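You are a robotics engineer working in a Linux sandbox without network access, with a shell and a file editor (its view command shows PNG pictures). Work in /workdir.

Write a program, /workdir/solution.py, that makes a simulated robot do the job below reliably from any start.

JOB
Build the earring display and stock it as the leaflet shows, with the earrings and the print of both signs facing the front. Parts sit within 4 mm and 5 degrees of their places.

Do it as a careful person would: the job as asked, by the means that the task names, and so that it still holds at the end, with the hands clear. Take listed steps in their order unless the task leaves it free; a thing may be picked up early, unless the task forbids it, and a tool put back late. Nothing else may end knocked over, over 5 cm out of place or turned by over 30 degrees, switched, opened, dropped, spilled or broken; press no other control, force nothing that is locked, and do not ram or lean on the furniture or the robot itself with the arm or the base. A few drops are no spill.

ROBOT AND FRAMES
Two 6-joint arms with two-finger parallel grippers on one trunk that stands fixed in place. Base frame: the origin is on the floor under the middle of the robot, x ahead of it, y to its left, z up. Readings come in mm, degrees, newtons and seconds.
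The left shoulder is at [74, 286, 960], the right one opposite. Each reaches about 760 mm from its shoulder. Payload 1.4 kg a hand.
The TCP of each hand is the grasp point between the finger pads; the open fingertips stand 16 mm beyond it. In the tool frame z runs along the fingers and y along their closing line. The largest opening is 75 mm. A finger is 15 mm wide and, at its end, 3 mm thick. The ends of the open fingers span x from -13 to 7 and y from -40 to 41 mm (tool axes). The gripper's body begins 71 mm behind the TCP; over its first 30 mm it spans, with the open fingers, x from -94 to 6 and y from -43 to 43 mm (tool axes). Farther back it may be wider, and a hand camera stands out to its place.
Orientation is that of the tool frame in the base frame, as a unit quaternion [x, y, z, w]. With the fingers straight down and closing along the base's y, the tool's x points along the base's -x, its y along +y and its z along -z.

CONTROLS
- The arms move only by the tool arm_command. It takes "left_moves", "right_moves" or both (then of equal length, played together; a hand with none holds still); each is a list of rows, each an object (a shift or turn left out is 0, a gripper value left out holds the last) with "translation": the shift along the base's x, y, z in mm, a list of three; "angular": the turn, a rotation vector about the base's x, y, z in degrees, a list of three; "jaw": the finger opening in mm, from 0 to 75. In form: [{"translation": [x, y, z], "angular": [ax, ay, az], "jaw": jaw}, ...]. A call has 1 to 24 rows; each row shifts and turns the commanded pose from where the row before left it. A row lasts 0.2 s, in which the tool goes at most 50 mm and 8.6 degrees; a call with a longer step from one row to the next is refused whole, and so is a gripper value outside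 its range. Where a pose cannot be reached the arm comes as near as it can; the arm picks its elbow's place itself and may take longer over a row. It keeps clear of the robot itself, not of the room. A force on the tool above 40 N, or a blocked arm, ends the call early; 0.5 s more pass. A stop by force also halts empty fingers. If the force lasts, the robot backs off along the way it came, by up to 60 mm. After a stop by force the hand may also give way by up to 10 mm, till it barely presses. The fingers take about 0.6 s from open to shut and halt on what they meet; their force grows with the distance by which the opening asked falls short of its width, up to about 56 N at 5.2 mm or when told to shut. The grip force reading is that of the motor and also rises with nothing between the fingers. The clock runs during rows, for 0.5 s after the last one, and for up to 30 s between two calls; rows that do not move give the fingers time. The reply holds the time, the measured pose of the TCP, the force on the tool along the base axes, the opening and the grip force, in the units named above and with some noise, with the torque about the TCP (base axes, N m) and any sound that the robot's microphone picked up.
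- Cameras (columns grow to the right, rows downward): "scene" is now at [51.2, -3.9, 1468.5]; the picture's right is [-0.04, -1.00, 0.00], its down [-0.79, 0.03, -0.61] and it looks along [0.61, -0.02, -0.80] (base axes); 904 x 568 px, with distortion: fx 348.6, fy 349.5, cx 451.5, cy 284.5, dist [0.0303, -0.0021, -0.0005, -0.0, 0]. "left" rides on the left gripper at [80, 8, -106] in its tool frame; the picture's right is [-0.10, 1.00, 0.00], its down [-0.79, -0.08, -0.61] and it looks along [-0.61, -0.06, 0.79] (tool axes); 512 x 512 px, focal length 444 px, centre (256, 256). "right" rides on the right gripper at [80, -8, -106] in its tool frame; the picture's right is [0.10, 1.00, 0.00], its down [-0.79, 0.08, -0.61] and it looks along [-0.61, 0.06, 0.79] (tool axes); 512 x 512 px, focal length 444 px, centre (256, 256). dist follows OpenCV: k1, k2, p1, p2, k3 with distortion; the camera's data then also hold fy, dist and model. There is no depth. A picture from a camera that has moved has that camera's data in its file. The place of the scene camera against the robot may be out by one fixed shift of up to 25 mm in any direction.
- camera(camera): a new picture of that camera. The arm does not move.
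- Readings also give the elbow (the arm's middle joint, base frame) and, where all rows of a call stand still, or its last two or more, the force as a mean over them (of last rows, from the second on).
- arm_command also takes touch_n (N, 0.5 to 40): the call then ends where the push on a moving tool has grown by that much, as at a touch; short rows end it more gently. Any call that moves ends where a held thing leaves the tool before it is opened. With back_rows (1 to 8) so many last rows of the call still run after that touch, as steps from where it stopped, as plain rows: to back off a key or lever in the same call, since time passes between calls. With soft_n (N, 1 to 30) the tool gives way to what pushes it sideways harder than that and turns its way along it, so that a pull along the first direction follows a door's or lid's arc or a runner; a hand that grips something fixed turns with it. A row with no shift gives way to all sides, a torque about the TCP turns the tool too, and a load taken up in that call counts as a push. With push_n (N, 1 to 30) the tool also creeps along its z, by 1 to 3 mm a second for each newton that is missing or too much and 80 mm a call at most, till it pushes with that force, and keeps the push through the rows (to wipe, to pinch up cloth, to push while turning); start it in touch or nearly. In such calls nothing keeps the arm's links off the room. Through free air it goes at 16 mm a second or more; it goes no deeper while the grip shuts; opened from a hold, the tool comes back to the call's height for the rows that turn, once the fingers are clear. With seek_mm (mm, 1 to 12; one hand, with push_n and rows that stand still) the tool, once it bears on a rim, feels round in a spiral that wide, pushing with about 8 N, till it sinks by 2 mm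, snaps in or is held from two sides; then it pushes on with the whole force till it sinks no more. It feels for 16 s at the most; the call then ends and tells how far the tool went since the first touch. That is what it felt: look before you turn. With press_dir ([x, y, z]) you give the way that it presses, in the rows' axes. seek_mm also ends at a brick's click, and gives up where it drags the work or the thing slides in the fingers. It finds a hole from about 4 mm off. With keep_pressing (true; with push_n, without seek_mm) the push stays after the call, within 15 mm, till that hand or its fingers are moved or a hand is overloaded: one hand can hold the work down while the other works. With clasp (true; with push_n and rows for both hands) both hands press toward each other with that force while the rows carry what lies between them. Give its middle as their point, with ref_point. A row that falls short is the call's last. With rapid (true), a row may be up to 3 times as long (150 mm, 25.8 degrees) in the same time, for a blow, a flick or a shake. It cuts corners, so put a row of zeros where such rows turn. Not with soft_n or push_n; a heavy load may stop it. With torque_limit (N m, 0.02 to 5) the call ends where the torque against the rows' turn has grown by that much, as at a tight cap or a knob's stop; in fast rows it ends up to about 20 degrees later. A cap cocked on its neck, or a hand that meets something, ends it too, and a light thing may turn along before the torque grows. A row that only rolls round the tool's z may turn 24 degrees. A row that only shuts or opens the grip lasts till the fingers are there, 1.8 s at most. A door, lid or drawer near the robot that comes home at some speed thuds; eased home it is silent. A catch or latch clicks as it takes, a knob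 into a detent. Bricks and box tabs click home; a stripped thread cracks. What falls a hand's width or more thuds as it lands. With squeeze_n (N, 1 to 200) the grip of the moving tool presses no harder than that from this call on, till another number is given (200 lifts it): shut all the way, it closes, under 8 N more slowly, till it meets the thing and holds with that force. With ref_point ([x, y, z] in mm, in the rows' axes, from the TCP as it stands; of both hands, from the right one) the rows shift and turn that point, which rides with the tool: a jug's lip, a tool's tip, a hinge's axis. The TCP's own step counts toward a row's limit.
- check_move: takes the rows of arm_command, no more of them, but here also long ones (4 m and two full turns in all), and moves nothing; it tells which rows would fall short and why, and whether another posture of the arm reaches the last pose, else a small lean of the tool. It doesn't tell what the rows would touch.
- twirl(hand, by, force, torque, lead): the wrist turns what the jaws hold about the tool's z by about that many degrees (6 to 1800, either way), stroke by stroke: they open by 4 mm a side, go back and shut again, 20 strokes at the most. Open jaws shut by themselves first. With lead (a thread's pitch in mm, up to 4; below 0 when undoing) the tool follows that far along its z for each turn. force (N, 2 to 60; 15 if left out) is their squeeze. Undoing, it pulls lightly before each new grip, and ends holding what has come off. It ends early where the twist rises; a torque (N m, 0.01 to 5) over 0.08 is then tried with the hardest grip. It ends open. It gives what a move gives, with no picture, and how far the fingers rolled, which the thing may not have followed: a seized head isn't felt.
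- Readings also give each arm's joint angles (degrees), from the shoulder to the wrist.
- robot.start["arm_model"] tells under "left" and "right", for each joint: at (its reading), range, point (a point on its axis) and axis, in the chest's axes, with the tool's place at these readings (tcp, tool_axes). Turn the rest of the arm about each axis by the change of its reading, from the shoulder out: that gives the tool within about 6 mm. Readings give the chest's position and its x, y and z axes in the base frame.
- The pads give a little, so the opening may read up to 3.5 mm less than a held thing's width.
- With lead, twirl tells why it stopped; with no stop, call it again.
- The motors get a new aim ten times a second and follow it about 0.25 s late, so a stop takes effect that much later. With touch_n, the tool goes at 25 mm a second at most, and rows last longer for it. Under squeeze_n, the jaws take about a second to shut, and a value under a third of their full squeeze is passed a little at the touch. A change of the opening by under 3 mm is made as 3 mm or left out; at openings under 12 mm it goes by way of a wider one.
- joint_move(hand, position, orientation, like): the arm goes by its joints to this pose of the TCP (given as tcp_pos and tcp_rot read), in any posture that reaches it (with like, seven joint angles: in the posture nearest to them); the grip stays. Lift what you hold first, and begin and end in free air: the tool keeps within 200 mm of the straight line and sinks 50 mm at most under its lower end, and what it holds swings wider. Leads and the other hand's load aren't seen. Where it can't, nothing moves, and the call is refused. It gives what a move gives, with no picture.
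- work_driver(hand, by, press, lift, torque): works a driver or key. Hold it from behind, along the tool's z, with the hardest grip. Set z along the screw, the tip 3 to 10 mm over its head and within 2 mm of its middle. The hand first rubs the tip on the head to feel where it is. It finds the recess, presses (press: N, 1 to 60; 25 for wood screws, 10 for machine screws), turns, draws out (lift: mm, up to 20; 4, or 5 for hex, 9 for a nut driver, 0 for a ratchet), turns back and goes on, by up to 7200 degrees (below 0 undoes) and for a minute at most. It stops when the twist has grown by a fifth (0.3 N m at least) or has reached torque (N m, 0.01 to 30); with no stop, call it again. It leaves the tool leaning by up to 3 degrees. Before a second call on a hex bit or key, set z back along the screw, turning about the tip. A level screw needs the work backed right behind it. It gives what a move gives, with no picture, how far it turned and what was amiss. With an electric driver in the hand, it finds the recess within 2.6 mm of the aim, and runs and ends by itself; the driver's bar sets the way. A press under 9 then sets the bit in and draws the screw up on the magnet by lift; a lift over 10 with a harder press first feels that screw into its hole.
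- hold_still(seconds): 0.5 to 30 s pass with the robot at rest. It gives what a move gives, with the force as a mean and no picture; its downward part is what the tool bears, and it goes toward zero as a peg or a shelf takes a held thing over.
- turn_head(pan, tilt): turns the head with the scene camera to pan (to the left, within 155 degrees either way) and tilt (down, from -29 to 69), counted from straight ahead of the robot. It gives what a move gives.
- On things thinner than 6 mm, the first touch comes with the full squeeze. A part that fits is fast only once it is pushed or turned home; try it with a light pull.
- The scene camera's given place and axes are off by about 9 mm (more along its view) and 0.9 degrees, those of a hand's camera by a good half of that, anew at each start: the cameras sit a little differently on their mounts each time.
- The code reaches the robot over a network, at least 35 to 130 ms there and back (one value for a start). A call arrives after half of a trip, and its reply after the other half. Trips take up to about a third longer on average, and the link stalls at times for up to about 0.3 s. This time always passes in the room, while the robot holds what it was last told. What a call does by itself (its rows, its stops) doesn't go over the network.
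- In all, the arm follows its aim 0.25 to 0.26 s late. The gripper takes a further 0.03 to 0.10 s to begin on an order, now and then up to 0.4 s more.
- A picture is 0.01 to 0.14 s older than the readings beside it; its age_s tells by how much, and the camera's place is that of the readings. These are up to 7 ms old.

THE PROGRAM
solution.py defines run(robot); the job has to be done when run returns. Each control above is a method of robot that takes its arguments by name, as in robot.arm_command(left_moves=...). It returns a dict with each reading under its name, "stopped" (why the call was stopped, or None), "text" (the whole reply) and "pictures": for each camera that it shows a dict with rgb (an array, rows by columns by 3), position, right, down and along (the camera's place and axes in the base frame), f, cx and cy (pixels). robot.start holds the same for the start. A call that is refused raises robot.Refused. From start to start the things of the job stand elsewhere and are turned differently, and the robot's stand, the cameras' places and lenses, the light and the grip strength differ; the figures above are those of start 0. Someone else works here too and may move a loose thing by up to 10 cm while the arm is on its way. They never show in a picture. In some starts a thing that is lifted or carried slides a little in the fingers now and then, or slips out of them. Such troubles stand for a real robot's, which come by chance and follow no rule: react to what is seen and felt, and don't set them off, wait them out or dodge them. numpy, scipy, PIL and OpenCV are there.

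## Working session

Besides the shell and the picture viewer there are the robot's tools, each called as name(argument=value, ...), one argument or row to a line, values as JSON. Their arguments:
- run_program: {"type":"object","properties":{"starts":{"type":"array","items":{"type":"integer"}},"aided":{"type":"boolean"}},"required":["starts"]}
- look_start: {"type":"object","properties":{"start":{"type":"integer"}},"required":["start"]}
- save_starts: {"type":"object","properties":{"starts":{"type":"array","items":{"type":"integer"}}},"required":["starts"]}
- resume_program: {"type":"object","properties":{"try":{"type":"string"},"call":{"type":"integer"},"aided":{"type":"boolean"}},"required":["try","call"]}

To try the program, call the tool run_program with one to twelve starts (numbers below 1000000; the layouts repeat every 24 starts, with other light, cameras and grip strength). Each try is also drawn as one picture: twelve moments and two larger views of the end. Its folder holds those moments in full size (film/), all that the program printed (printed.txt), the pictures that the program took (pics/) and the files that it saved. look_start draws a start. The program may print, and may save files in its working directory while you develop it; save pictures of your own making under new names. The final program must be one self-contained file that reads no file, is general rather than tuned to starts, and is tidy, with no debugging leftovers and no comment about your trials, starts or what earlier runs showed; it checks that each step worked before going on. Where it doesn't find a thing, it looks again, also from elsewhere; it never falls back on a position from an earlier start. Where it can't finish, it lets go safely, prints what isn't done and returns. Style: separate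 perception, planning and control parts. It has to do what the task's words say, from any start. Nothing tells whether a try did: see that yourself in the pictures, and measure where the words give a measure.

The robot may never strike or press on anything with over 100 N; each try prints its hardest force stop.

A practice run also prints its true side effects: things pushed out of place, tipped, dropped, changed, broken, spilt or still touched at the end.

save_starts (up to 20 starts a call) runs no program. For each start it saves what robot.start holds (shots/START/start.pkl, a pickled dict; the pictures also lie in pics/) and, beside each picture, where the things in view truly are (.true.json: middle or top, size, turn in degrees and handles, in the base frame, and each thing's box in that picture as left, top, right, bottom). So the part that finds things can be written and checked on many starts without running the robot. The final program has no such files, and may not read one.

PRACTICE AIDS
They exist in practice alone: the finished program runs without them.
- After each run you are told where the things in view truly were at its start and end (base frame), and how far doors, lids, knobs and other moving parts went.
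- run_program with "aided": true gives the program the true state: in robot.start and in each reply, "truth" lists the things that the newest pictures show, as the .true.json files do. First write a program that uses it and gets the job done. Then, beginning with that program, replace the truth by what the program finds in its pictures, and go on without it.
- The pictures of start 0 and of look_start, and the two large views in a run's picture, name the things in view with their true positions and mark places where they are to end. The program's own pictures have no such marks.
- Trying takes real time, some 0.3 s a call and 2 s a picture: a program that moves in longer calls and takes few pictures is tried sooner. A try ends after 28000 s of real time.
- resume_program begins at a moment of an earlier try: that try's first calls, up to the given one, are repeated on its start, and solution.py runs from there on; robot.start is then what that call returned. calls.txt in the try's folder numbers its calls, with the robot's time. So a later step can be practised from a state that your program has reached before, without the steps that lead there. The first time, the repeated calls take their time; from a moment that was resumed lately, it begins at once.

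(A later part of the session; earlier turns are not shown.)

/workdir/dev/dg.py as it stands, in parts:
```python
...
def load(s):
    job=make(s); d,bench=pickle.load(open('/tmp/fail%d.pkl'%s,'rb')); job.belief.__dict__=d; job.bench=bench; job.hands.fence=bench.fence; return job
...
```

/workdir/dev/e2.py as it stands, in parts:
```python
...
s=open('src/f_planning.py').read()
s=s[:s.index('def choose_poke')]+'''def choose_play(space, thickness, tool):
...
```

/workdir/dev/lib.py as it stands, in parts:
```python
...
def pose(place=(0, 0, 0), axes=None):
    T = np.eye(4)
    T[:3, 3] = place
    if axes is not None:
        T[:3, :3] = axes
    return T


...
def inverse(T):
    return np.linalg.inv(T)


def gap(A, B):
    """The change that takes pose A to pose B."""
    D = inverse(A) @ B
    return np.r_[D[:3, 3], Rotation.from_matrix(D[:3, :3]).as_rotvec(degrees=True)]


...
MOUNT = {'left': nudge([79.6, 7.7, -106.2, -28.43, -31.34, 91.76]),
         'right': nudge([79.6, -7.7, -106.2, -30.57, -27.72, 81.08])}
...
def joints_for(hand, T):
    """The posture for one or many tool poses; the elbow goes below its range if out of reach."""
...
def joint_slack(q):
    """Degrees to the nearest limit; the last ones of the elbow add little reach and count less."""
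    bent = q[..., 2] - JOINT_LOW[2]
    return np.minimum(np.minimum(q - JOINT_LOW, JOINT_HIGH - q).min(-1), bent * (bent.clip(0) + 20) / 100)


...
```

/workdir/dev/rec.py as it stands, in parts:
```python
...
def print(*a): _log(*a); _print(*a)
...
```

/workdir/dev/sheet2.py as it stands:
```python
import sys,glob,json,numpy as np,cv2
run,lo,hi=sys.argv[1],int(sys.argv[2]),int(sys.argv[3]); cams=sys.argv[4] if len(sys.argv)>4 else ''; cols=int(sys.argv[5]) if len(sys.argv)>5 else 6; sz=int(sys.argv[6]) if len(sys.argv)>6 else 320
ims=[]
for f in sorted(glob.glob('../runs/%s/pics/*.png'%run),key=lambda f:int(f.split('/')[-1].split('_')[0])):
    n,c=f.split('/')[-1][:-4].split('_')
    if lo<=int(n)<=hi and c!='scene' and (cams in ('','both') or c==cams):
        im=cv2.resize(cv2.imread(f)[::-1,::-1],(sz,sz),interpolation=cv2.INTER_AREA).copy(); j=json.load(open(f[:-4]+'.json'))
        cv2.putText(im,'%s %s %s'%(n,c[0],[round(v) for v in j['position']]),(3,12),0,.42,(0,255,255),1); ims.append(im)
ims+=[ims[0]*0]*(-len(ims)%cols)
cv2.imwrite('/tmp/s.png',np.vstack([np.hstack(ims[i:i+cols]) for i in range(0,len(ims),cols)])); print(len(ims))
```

View /tmp/s.png

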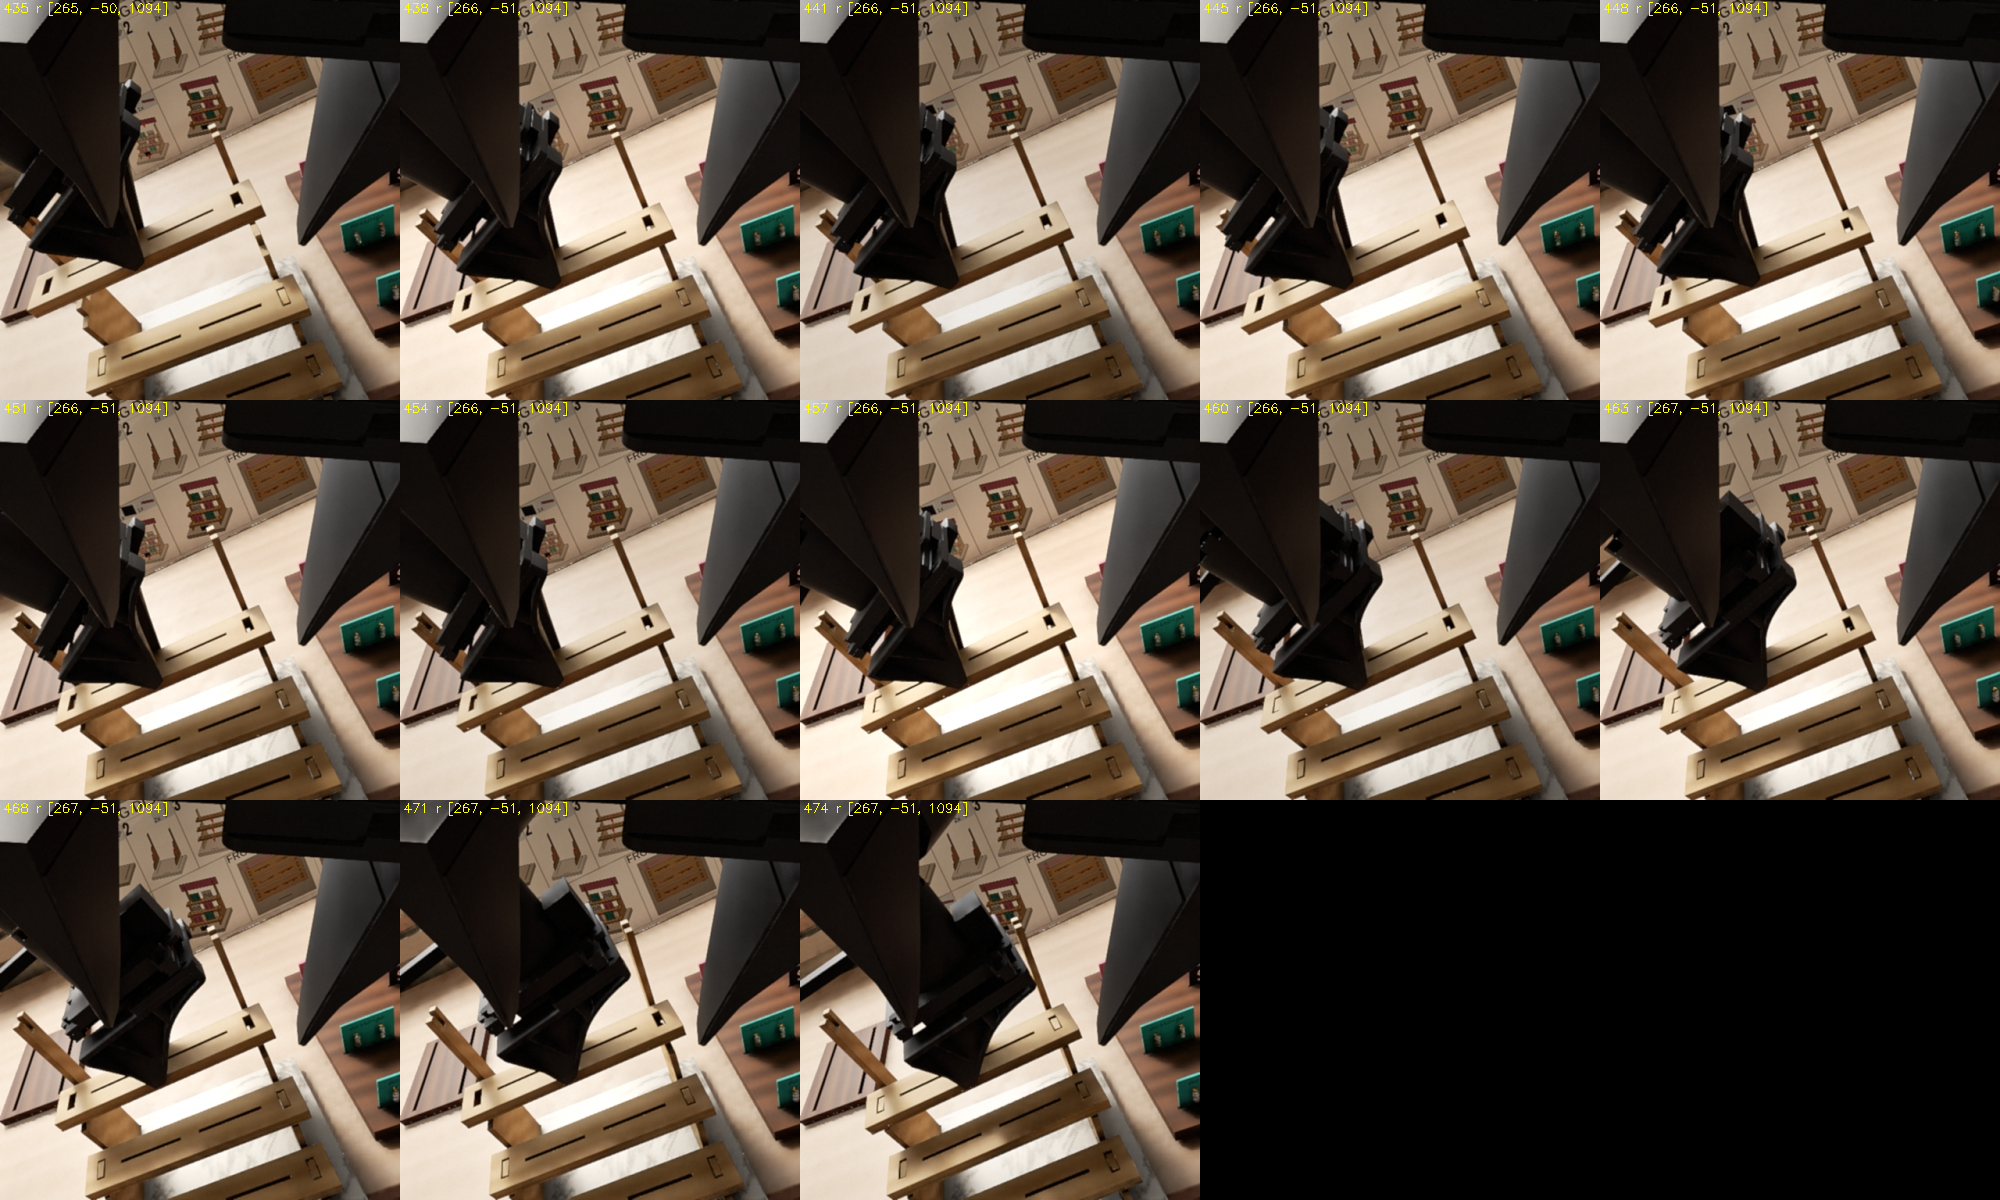

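```bash
cd /workdir/dev; sed -n 425,558p ../runs/042_start249/calls.txt | awk '{printf "%s:%s:%s ",$1,$2,substr($4,1,3); if(NR%12==0)print ""}'; echo; ls ../runs/042_start249/pics/*.png | xargs -n1 basename | sort -n | tail -95 | tr '\n' ' '; python3 sheet2.py 042_start249 470 700 left 8 250
```

```text
425:595.3:arm 426:598.3:arm 427:599.1:arm 428:599.2:cam 429:602.5:arm 430:603.2:arm 431:603.4:cam 432:607.1:arm 433:607.9:arm 434:608.0:cam 435:609.2:arm 436:611.1:arm 
437:616.8:arm 438:619.0:arm 439:620.0:arm 440:620.1:cam 441:622.7:arm 442:623.5:arm 443:623.6:cam 444:626.0:arm 445:626.8:arm 446:626.8:cam 447:628.8:arm 448:629.6:arm 
449:631.4:arm 450:636.3:arm 451:644.2:arm 452:644.3:cam 453:644.4:cam 454:649.0:arm 455:649.1:cam 456:649.2:cam 457:651.2:arm 458:651.3:cam 459:651.5:cam 460:654.0:arm 
461:654.2:cam 462:654.3:cam 463:658.3:arm 464:658.5:cam 465:658.6:cam 466:662.1:arm 467:662.2:cam 468:662.3:cam 469:665.4:arm 470:665.5:cam 471:665.6:cam 472:668.8:arm 
473:668.9:cam 474:669.0:cam 475:672.1:arm 476:672.2:cam 477:672.3:cam 478:674.6:arm 479:675.4:arm 480:677.8:arm 481:682.5:arm 482:687.7:arm 483:688.8:tur 484:688.8:cam 
485:694.7:arm 486:700.8:arm 487:700.9:cam 488:701.0:cam 489:710.0:arm 490:713.9:arm 491:714.0:cam 492:714.1:cam 493:716.3:arm 494:716.4:cam 495:716.5:cam 496:720.0:arm 
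497:720.1:cam 498:720.2:cam 499:723.4:arm 500:723.5:cam 501:723.6:cam 502:729.6:arm 503:734.4:arm 504:740.0:arm 505:743.2:arm 506:743.3:cam 507:743.4:cam 508:745.6:arm 
509:745.7:cam 510:745.8:cam 511:751.7:arm 512:756.5:arm 513:762.0:arm 514:764.8:arm 515:764.9:cam 516:765.0:cam 517:767.2:arm 518:767.3:cam 519:767.4:cam 520:773.3:arm 
521:778.1:arm 522:783.6:arm 523:786.2:arm 524:786.3:cam 525:786.4:cam 526:790.4:arm 527:790.6:cam 528:790.7:cam 529:798.2:arm 530:802.8:arm 531:808.2:arm 532:810.2:arm 
533:810.3:cam 534:810.4:cam 535:812.8:arm 536:812.9:cam 537:813.0:cam 538:820.6:arm 539:824.8:arm 540:830.2:arm 541:832.0:arm 542:832.1:cam 543:832.2:cam 544:836.3:arm 
545:836.4:cam 546:836.5:cam 547:842.2:arm 548:843.0:arm 549:844.4:arm 550:847.4:arm 551:856.4:arm 552:858.2:arm 553:867.3:arm 554:868.8:arm 555:878.4:arm 556:879.8:arm 
557:908.2:arm 558:909.5:arm 
378_left.png 379_right.png 381_left.png 382_right.png 385_left.png 386_right.png 388_left.png 389_right.png 391_left.png 392_right.png 394_left.png 395_right.png 398_left.png 399_right.png 401_left.png 402_right.png 404_left.png 405_right.png 407_left.png 408_right.png 413_left.png 414_right.png 417_right.png 419_right.png 424_right.png 432_left.png 433_right.png 435_left.png 436_right.png 438_left.png 439_right.png 441_left.png 442_right.png 444_left.png 445_right.png 449_left.png 450_right.png 457_right.png 462_right.png 467_right.png 471_right.png 474_right.png 478_right.png 484_right.png 487_right.png 490_right.png 497_left.png 498_right.png 500_left.png 501_right.png 503_left.png 504_right.png 506_left.png 507_right.png 509_left.png 510_right.png 512_left.png 513_right.png 515_left.png 516_right.png 518_left.png 519_right.png 521_left.png 522_right.png 530_scene.png 533_left.png 534_right.png 537_left.png 538_right.png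 540_left.png 541_right.png 543_left.png 544_right.png 546_left.png 547_right.png 553_left.png 554_right.png 556_left.png 557_right.png 562_left.png 563_right.png 565_left.png 566_right.png 572_left.png 573_right.png 575_left.png 576_right.png 581_left.png 582_right.png 584_left.png 585_right.png 591_left.png 592_right.png 594_left.png 595_right.png 24
```

View /tmp/s.png

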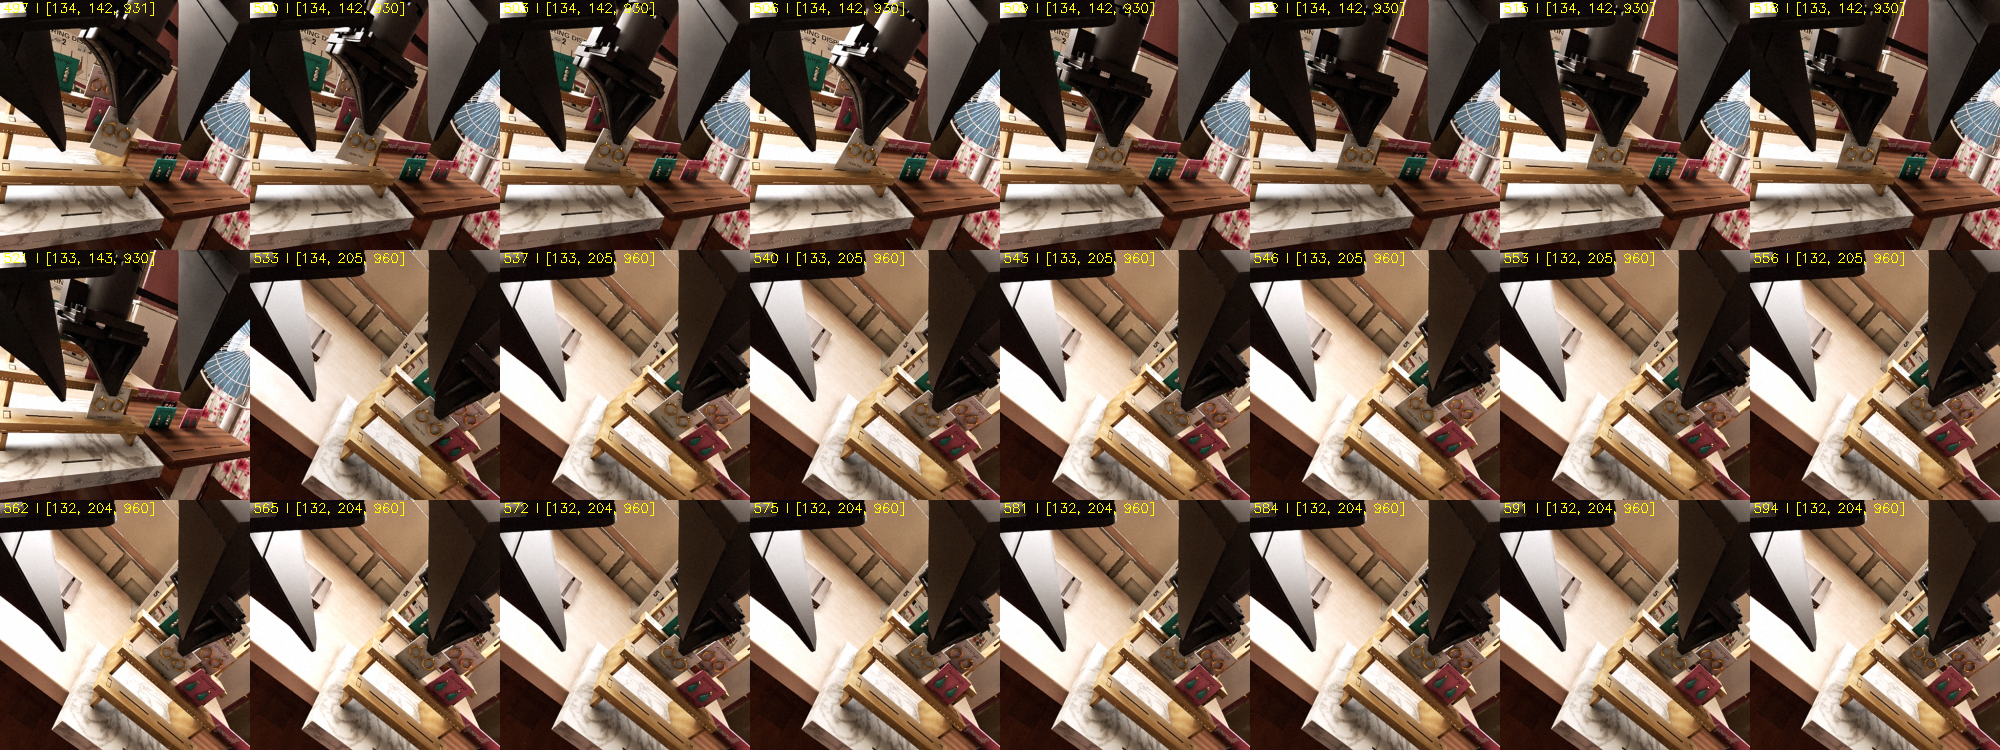

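```bash
cd /workdir/dev; python3 - <<'E'
import cv2,numpy as np
R='../runs/042_start249/pics/'
rows=[]
for ns in ((500,503,506,509),(512,515,518,521)):
    rows.append(np.hstack([cv2.resize(cv2.imread(R+'%d_left.png'%n)[::-1,::-1][250:400,140:290],None,fx=3.2,fy=3.2,interpolation=cv2.INTER_CUBIC) for n in ns]))
rows.append(np.hstack([cv2.resize(cv2.imread(R+'%d_right.png'%n)[::-1,::-1][250:450,160:360],(480,480),interpolation=cv2.INTER_CUBIC) for n in (504,510,516,522)]))
cv2.imwrite('/tmp/s.png',np.vstack(rows))
E
```

```text
(no output)
```

View /tmp/s.png

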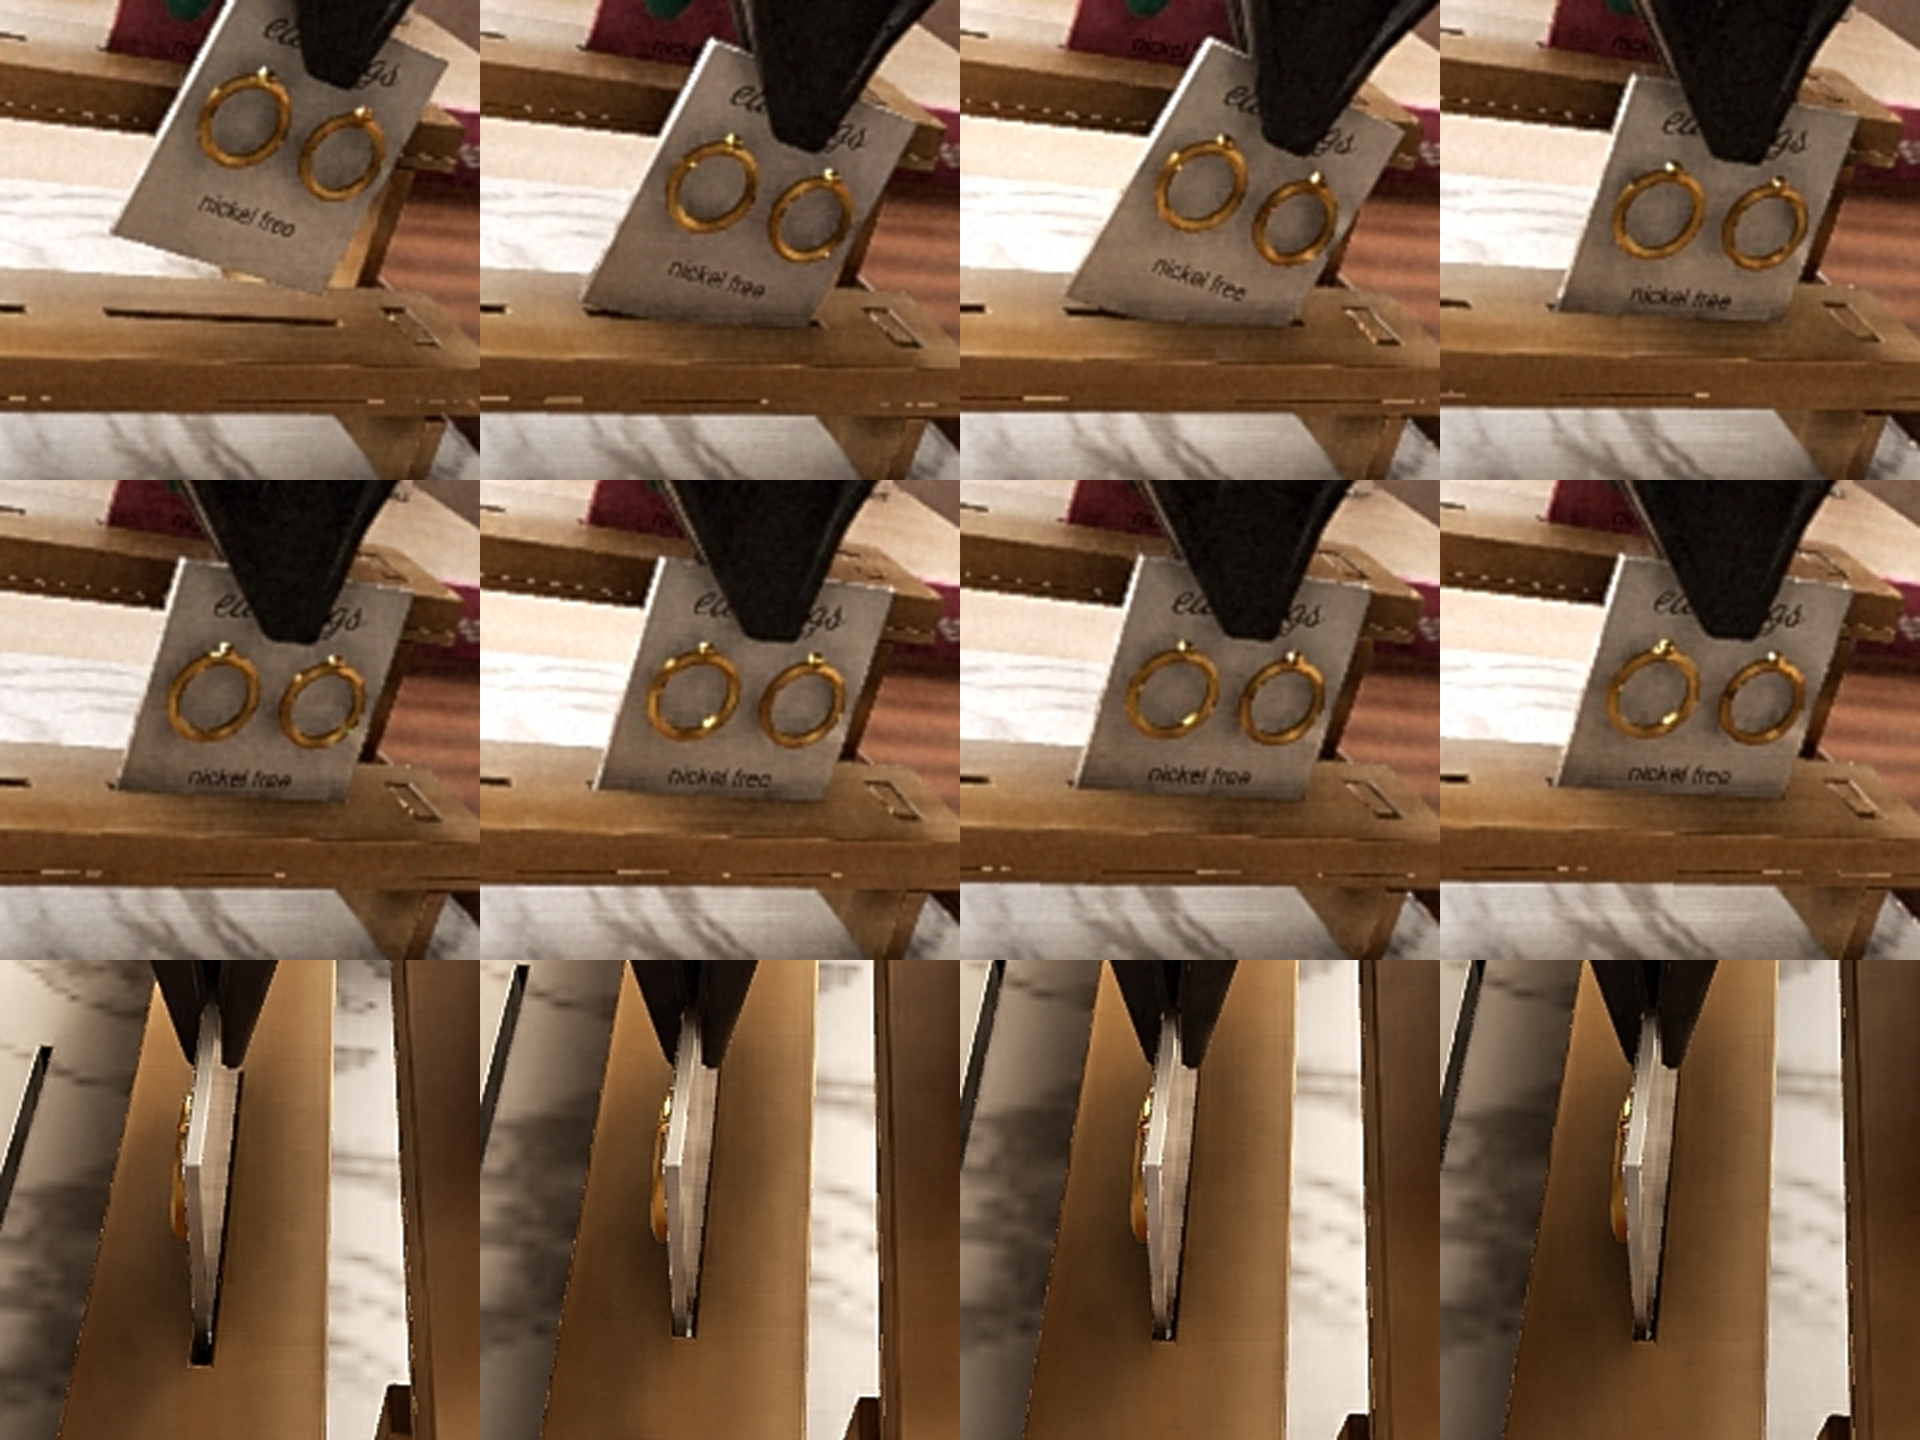

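```bash
cd /workdir/dev; cat > t28.py <<'E'
from lib import *
import glob,json
run,lo,hi,h=sys.argv[1],int(sys.argv[2]),int(sys.argv[3]),sys.argv[4]; prev=None
for f in sorted(glob.glob('../runs/%s/pics/*_%s.json'%(run,h)),key=lambda f:int(f.split('/')[-1].split('_')[0])):
    n=int(f.split('/')[-1].split('_')[0])
    if lo<=n<=hi:
        j=json.load(open(f)); C=pose(j['position'],Rotation.from_matrix(np.c_[j['right'],j['down'],j['along']]).as_matrix()); T=C@inverse(MOUNT[h]); q=joints_for(h,T)
        print(n,T[:3,3].round(1),'z',T[:3,2],'q',q.round(0),'slack %.1f'%joint_slack(q),'' if prev is None else gap(prev,T)[3:].round(1)); prev=T
E
python3 t28.py 042_start242 405 480 left; python3 t28.py 042_start249 480 600 right
```

```text
409 [427.4  54.8 870.8] z [-0.08 -0.19 -0.98] q [-34.  45.  66.  67. -12.  55.] slack 20.4 
415 [441.7 347.8 779.8] z [-0.06  0.38 -0.92] q [  4.  39.  98.  45.  22. -87.] slack 29.8 [ 51.    1.5 171.8]
420 [444.7 349.  778.2] z [-0.05  0.39 -0.92] q [  4.  39.  99.  43.  23. -87.] slack 29.9 [ 1.  -0.9 -0.1]
425 [452.8 356.9 758.3] z [-0.03  0.4  -0.91] q [  4.  42.  99.  39.  24. -86.] slack 30.6 [ 0.9 -0.7 -0.6]
429 [454.1 358.1 788.9] z [-0.03  0.4  -0.91] q [  4.  39.  97.  45.  24. -87.] slack 30.5 [-0.1 -0.  -0.2]
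434 [464.3  51.5 925.4] z [-0.11 -0.43 -0.89] q [-27.  49.  48.  77. -26.  61.] slack 9.7 [ -74.6   -8.3 -161.7]
437 [465.   51.7 900.4] z [-0.12 -0.44 -0.89] q [-27.  49.  53.  72. -26.  60.] slack 14.2 [ 0.5 -0.1 -0.6]
440 [465.2  53.3 900.8] z [-0.11 -0.45 -0.89] q [-26.  48.  56.  70. -27.  61.] slack 16.2 [-0.4 -1.1  0.1]
444 [464.   55.9 905.3] z [-0.12 -0.45 -0.88] q [-26.  48.  54.  72. -27.  61.] slack 14.7 [ 0.6 -0.  -0.6]
447 [470.8  53.7 895.6] z [-0.11 -0.47 -0.87] q [-26.  49.  55.  70. -28.  61.] slack 15.6 [-0.3 -1.3  0.5]
450 [471.   53.3 892.7] z [-0.11 -0.53 -0.84] q [-24.  47.  60.  65. -32.  61.] slack 20.0 [ 0.  -3.9  0.1]
453 [472.   53.1 892. ] z [-0.1  -0.53 -0.85] q [-25.  46.  60.  64. -31.  60.] slack 20.5 [-0.8  0.4 -0.7]
456 [471.2  49.9 888.9] z [-0.09 -0.47 -0.88] q [-26.  48.  57.  67. -28.  59.] slack 17.9 [-0.4  3.7  0.2]
459 [471.9  51.2 889.7] z [-0.09 -0.38 -0.92] q [-28.  51.  52.  71. -22.  59.] slack 13.4 [-0.8  5.6  0.5]
462 [471.5  51.6 889.9] z [-0.09 -0.3  -0.95] q [-29.  54.  45.  77. -18.  59.] slack 8.6 [0.1 4.8 0.4]
467 [472.3  49.3 894.2] z [-0.09 -0.25 -0.96] q [-30.  58.  36.  83. -15.  57.] slack 3.8 [-0.2  3.1 -1. ]
470 [471.   39.4 894.8] z [-0.05 -0.19 -0.98] q [-33.  61.  31.  85. -11.  53.] slack 1.9 [-2.5  3.4 -1.5]
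473 [472.3  40.8 887. ] z [-0.04 -0.15 -0.99] q [-33.  63.  29.  85.  -9.  52.] slack 1.4 [-0.7  2.2 -0.9]
484 [ 419.2 -337.8  838. ] z [ 0.03  0.03 -1.  ] q [  0.  24. 109.  46.   2. -97.] slack 19.9 
487 [ 416.8 -339.4  829.9] z [ 0.07  0.01 -1.  ] q [  0.  22. 114.  40.   1. -97.] slack 19.8 [ 2.5  1.2 -0.3]
490 [ 417.2 -336.7  805.6] z [ 0.06  0.02 -1.  ] q [  1.  26. 115.  35.   1. -97.] slack 20.1 [-0.5 -0.2 -0.1]
498 [376.2 -15.5 883.5] z [ 0.01  0.23 -0.97] q [ 43.  33.  83.  54.   9. -52.] slack 32.7 [ -1.4 -12.7   2.5]
501 [376.5 -15.5 866.4] z [ 0.02  0.24 -0.97] q [ 43.  34.  86.  50.  10. -52.] slack 36.9 [ 0.2 -0.6  0.2]
504 [373.  -14.3 852.3] z [ 0.01  0.24 -0.97] q [ 43.  35.  88.  48.  10. -51.] slack 39.2 [-0.4  0.3  0. ]
507 [374.1 -19.2 852.8] z [ 0.02  0.29 -0.96] q [ 42.  32.  92.  44.  12. -53.] slack 43.0 [ 0.8 -2.9 -0.4]
510 [373.2  -9.4 846.1] z [ 0.01  0.07 -1.  ] q [ 46.  43.  76.  58.   2. -49.] slack 29.0 [-1.8 12.6  0.5]
513 [372.1  -7.4 845.3] z [ 0.01  0.03 -1.  ] q [ 47.  44.  74.  60.   0. -47.] slack 26.7 [0.2 2.4 0.6]
516 [372.4  -7.9 844.9] z [ 0.01  0.03 -1.  ] q [ 47.  44.  74.  60.   0. -47.] slack 26.7 [-0.  -0.   0.3]
519 [372.2  -7.  844.7] z [ 0.01  0.02 -1.  ] q [ 47.  45.  73.  61.   0. -47.] slack 26.3 [-0.1  0.3 -0. ]
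522 [372.1  -7.4 844.7] z [ 0.02  0.03 -1.  ] q [ 47.  44.  74.  60.   0. -47.] slack 26.8 [ 0.2 -0.2  0.1]
534 [395.5  52.5 896.7] z [ 0.12 -0.01 -0.99] q [ 51.  66.  23.  87.  -6. -34.] slack -1.3 [6.3 1.8 9.3]
538 [407.9  54.  895.8] z [ 0.16  0.   -0.99] q [ 51.  68.  19.  87.  -7. -35.] slack -5.0 [ 2.1 -0.6 -0.4]
541 [408.6  53.4 894.8] z [ 0.15  0.01 -0.99] q [ 50.  67.  21.  86.  -6. -36.] slack -2.8 [-0.8 -0.5 -0.9]
544 [407.9  57.1 895. ] z [ 0.16  0.01 -0.99] q [ 51.  68.  18.  87.  -7. -36.] slack -5.8 [ 0.7  0.1 -0.9]
547 [411.4  62.7 894.8] z [ 0.17  0.03 -0.98] q [ 51.  70.  14.  88.  -6. -36.] slack -10.4 [ 0.6 -1.4  0.8]
554 [410.7  55.4 895.9] z [ 0.16  0.02 -0.99] q [ 50.  67.  20.  86.  -6. -37.] slack -4.0 [-0.8  0.9 -0.7]
557 [411.9  62.3 895. ] z [ 0.16  0.04 -0.99] q [ 51.  70.  14.  88.  -6. -37.] slack -10.3 [ 0.2 -1.2 -0.7]
563 [412.7  62.1 895.4] z [ 0.17  0.04 -0.99] q [ 51.  70.  14.  88.  -6. -37.] slack -10.3 [ 0.3 -0.   0.8]
566 [412.7  64.3 894.2] z [ 0.18  0.04 -0.98] q [ 51.  70.  14.  88.  -7. -37.] slack -10.3 [ 0.5  0.2 -0.9]
573 [416.3  59.9 895.1] z [ 0.18  0.03 -0.98] q [ 51.  70.  14.  88.  -7. -37.] slack -10.3 [0.3 0.4 0.7]
576 [416.   62.9 893.6] z [ 0.19  0.03 -0.98] q [ 51.  71.  14.  88.  -7. -37.] slack -10.5 [ 0.3 -0.1 -0.1]
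582 [417.5  58.7 894.7] z [ 0.19  0.02 -0.98] q [ 51.  71.  14.  88.  -8. -36.] slack -10.4 [0.5 0.8 0.6]
585 [417.5  60.9 893.2] z [ 0.19  0.02 -0.98] q [ 51.  71.  14.  88.  -8. -37.] slack -10.4 [-0.  -0.3 -0.9]
592 [418.6  60.9 894.1] z [ 0.2   0.02 -0.98] q [ 51.  71.  13.  88.  -8. -37.] slack -10.5 [ 0.2 -0.1  0.6]
595 [417.8  59.  892.2] z [ 0.2   0.01 -0.98] q [ 51.  69.  17.  86.  -9. -38.] slack -7.2 [ 0.   0.8 -1.8]
```

```bash
cd /workdir/runs; for s in 240 243 244 245 246 248; do echo == $s; cat 042_start$s/printed.txt | cut -c1-100; grep -n turn_head 042_start$s/calls.txt | tr '\n' ' '; ls 042_start$s/pics/*scene.png | xargs -n1 basename | tr '\n' ' '; echo; done
```

```text
== 240
Trying again: the card 5 does not go home.
3:3 5.5 s turn_head 594:594 891.8 s turn_head 000_scene.png 005_scene.png 643_scene.png 
== 243
Trying again: stopped in row 9 (left hand): the force on the tool passed its limit at 40 N (the read
Trying again: the shelf 3 is not seen over its place.
Trying again: stopped in row 11 (right hand): the force on the tool passed its limit at 40 N (the re
3:3 7.3 s turn_head 106:106 192.1 s turn_head 352:352 564.1 s turn_head 733:733 1200.7 s turn_head 000_scene.png 005_scene.png 127_scene.png 391_scene.png 785_scene.png 
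== 244
Trying again: the base is not where it was.
Trying again: the price is not seen over its place.
3:3 7.7 s turn_head 80:80 149.8 s turn_head 602:602 882.1 s turn_head 000_scene.png 005_scene.png 100_scene.png 652_scene.png 
== 245
Trying again: the shelf 3 is not where it was.
Trying again: some cards keep leaning.
3:3 7.2 s turn_head 1110:1110 1661.5 s turn_head 2069:2069 3146.0 s turn_head 000_scene.png 005_scene.png 1174_scene.png 2145_scene.png 
== 246
Trying again: stopped in row 4 (left hand): the held thing left the tool; the commanded pose is now 
The shelf 3 has slipped out of the hand.
Trying again: stopped in row 5 (left hand): the held thing left the tool; the commanded pose is now 
The shelf 3 has slipped out of the hand.
3:3 7.9 s turn_head 186:186 309.1 s turn_head 204:204 337.3 s turn_head 000_scene.png 005_scene.png 216_scene.png 235_scene.png 
== 248
Trying again: the base is not where it was.
3:3 6.5 s turn_head 92:92 154.7 s turn_head 000_scene.png 005_scene.png 112_scene.png 
```

```bash
cd /workdir/dev; sed -n 88,108p ../runs/042_start243/calls.txt | tr '\n' ' '; echo; sed -n 715,735p ../runs/042_start243/calls.txt | tr '\n' ' '; echo; python3 t28.py 042_start243 60 126 left; python3 t28.py 042_start243 745 784 right; python3 sheet2.py 042_start243 85 126 both 5 400
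```

```text
88 159.0 s arm_command 89 159.1 s camera 90 163.9 s arm_command 91 164.6 s arm_command 92 164.7 s camera 93 169.4 s arm_command 94 170.2 s arm_command 95 170.2 s camera 96 174.7 s arm_command 97 175.4 s arm_command 98 175.5 s camera 99 179.5 s arm_command 100 180.3 s arm_command 101 180.3 s camera 102 183.3 s arm_command 103 184.4 s arm_command 104 186.2 s arm_command 105 191.1 s arm_command 106 192.1 s turn_head 107 192.2 s camera 108 205.8 s arm_command 
715 1152.7 s arm_command 716 1153.4 s arm_command 717 1155.2 s arm_command 718 1160.5 s arm_command 719 1166.4 s arm_command 720 1166.5 s camera 721 1166.5 s camera 722 1176.9 s arm_command 723 1177.0 s camera 724 1177.0 s camera 725 1181.0 s arm_command 726 1181.0 s camera 727 1181.1 s camera 728 1186.2 s arm_command 729 1186.9 s arm_command 730 1189.5 s arm_command 731 1194.4 s arm_command 732 1199.7 s arm_command 733 1200.7 s turn_head 734 1200.8 s camera 735 1206.4 s arm_command 
61 [505.6 -21.1 794.8] z [ 0.01 -0.44 -0.9 ] q [-33.  65.  47.  53. -21.  55.] slack 9.8 
63 [505.6 -27.  786.9] z [ 0.01 -0.44 -0.9 ] q [-33.  66.  47.  51. -21.  54.] slack 9.6 [-0.2 -0.2  0.2]
67 [505.6 -35.8 763.2] z [ 0.01 -0.45 -0.89] q [-34.  70.  45.  49. -21.  54.] slack 8.7 [ 0.1 -0.2  0.1]
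71 [508.1 -33.7 790.9] z [ 0.01 -0.45 -0.9 ] q [-34.  68.  42.  54. -21.  54.] slack 7.0 [-0.3  0.1 -0.1]
81 [591.8 373.1 793.8] z [ 0.42 -0.16 -0.89] q [ 10.  55.  67.  34. -13.  26.] slack 26.9 [-30.5   0.3 -64.2]
85 [622.3  59.  816.7] z [ 0.62 -0.05 -0.78] q [-25.  62.  53.  28.  13. -21.] slack 13.9 [ -7.9 -12.1 -17.1]
87 [620.6  63.  794.5] z [ 0.61 -0.05 -0.79] q [-25.  64.  55.  26.  12. -21.] slack 15.6 [-0.1  0.8 -0.5]
95 [616.2  59.1 771.7] z [ 0.61 -0.04 -0.79] q [-26.  65.  57.  22.  13. -22.] slack 17.3 [-0.6 -0.1  0.6]
99 [583.1  56.  772.3] z [ 0.64 -0.05 -0.77] q [-28.  57.  75.  11.  15. -23.] slack 36.3 [ 0.5 -2.1 -0.3]
103 [549.2  57.5 771.7] z [ 0.63 -0.04 -0.77] q [-29.  51.  86.   6.  16. -25.] slack 51.2 [-0.5  0.4 -0.3]
106 [514.9  59.3 771. ] z [ 0.64 -0.04 -0.77] q [-31.  45.  97.   1.  17. -27.] slack 68.6 [-0.  -0.5 -0.2]
110 [477.4  61.  770.8] z [ 0.62 -0.03 -0.78] q [-34.  41. 106.  -1.  19. -30.] slack 62.0 [-0.7  1.1 -1.1]
113 [438.   63.5 770.5] z [ 0.63 -0.01 -0.78] q [-37.  35. 116.  -5.  22. -34.] slack 52.2 [-0.7 -0.5 -1. ]
117 [409.1  48.1 769.5] z [ 0.58  0.15 -0.8 ] q [-43.  37. 110.  11.  30. -55.] slack 56.7 [ -9.8   1.5 -11.5]
120 [387.1  23.9 769.6] z [ 0.51  0.28 -0.81] q [-48.  42. 100.  29.  35. -78.] slack 39.3 [ -8.5   0.3 -11.1]
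746 [390.7 -25.2 854.3] z [ 0.02  0.25 -0.97] q [ 40.  35.  86.  48.  10. -51.] slack 38.8 
749 [388.8 -12.6 848.9] z [ 0.03  0.02 -1.  ] q [ 45.  46.  70.  62.  -0. -47.] slack 24.9 [-0.3 13.1 -0.2]
754 [389.6 -13.6 879.4] z [ 0.03  0.02 -1.  ] q [ 45.  44.  66.  68.  -0. -47.] slack 19.4 [ 0.3 -0.1  0. ]
757 [ 484.  -324.3  825.1] z [ 0.03 -0.   -1.  ] q [  3.  38.  89.  51.  -0. -89.] slack 27.7 [-0.1  1.4  0.5]
762 [ 478.9 -328.8  809.7] z [ 0.01 -0.02 -1.  ] q [  3.  40.  90.  49.  -1. -89.] slack 28.0 [-1.3  1.3  0.4]
764 [ 481.8 -326.9  789.3] z [ 0.01 -0.01 -1.  ] q [  3.  43.  91.  46.  -1. -89.] slack 27.5 [-0.1 -0.6 -0.5]
772 [345.4 -53.5 834.7] z [ 0.02  0.24 -0.97] q [ 42.  26. 105.  38.  10. -50.] slack 48.7 [  1.3 -14.9  -0.2]
775 [344.7 -52.4 818.5] z [ 0.02  0.25 -0.97] q [ 42.  28. 106.  35.  10. -50.] slack 52.1 [-0.1 -0.3  0.2]
778 [345.1 -61.8 812. ] z [ 0.    0.48 -0.88] q [ 35.  23. 118.  22.  23. -53.] slack 49.9 [ -0.4 -14.    0.7]
10
```

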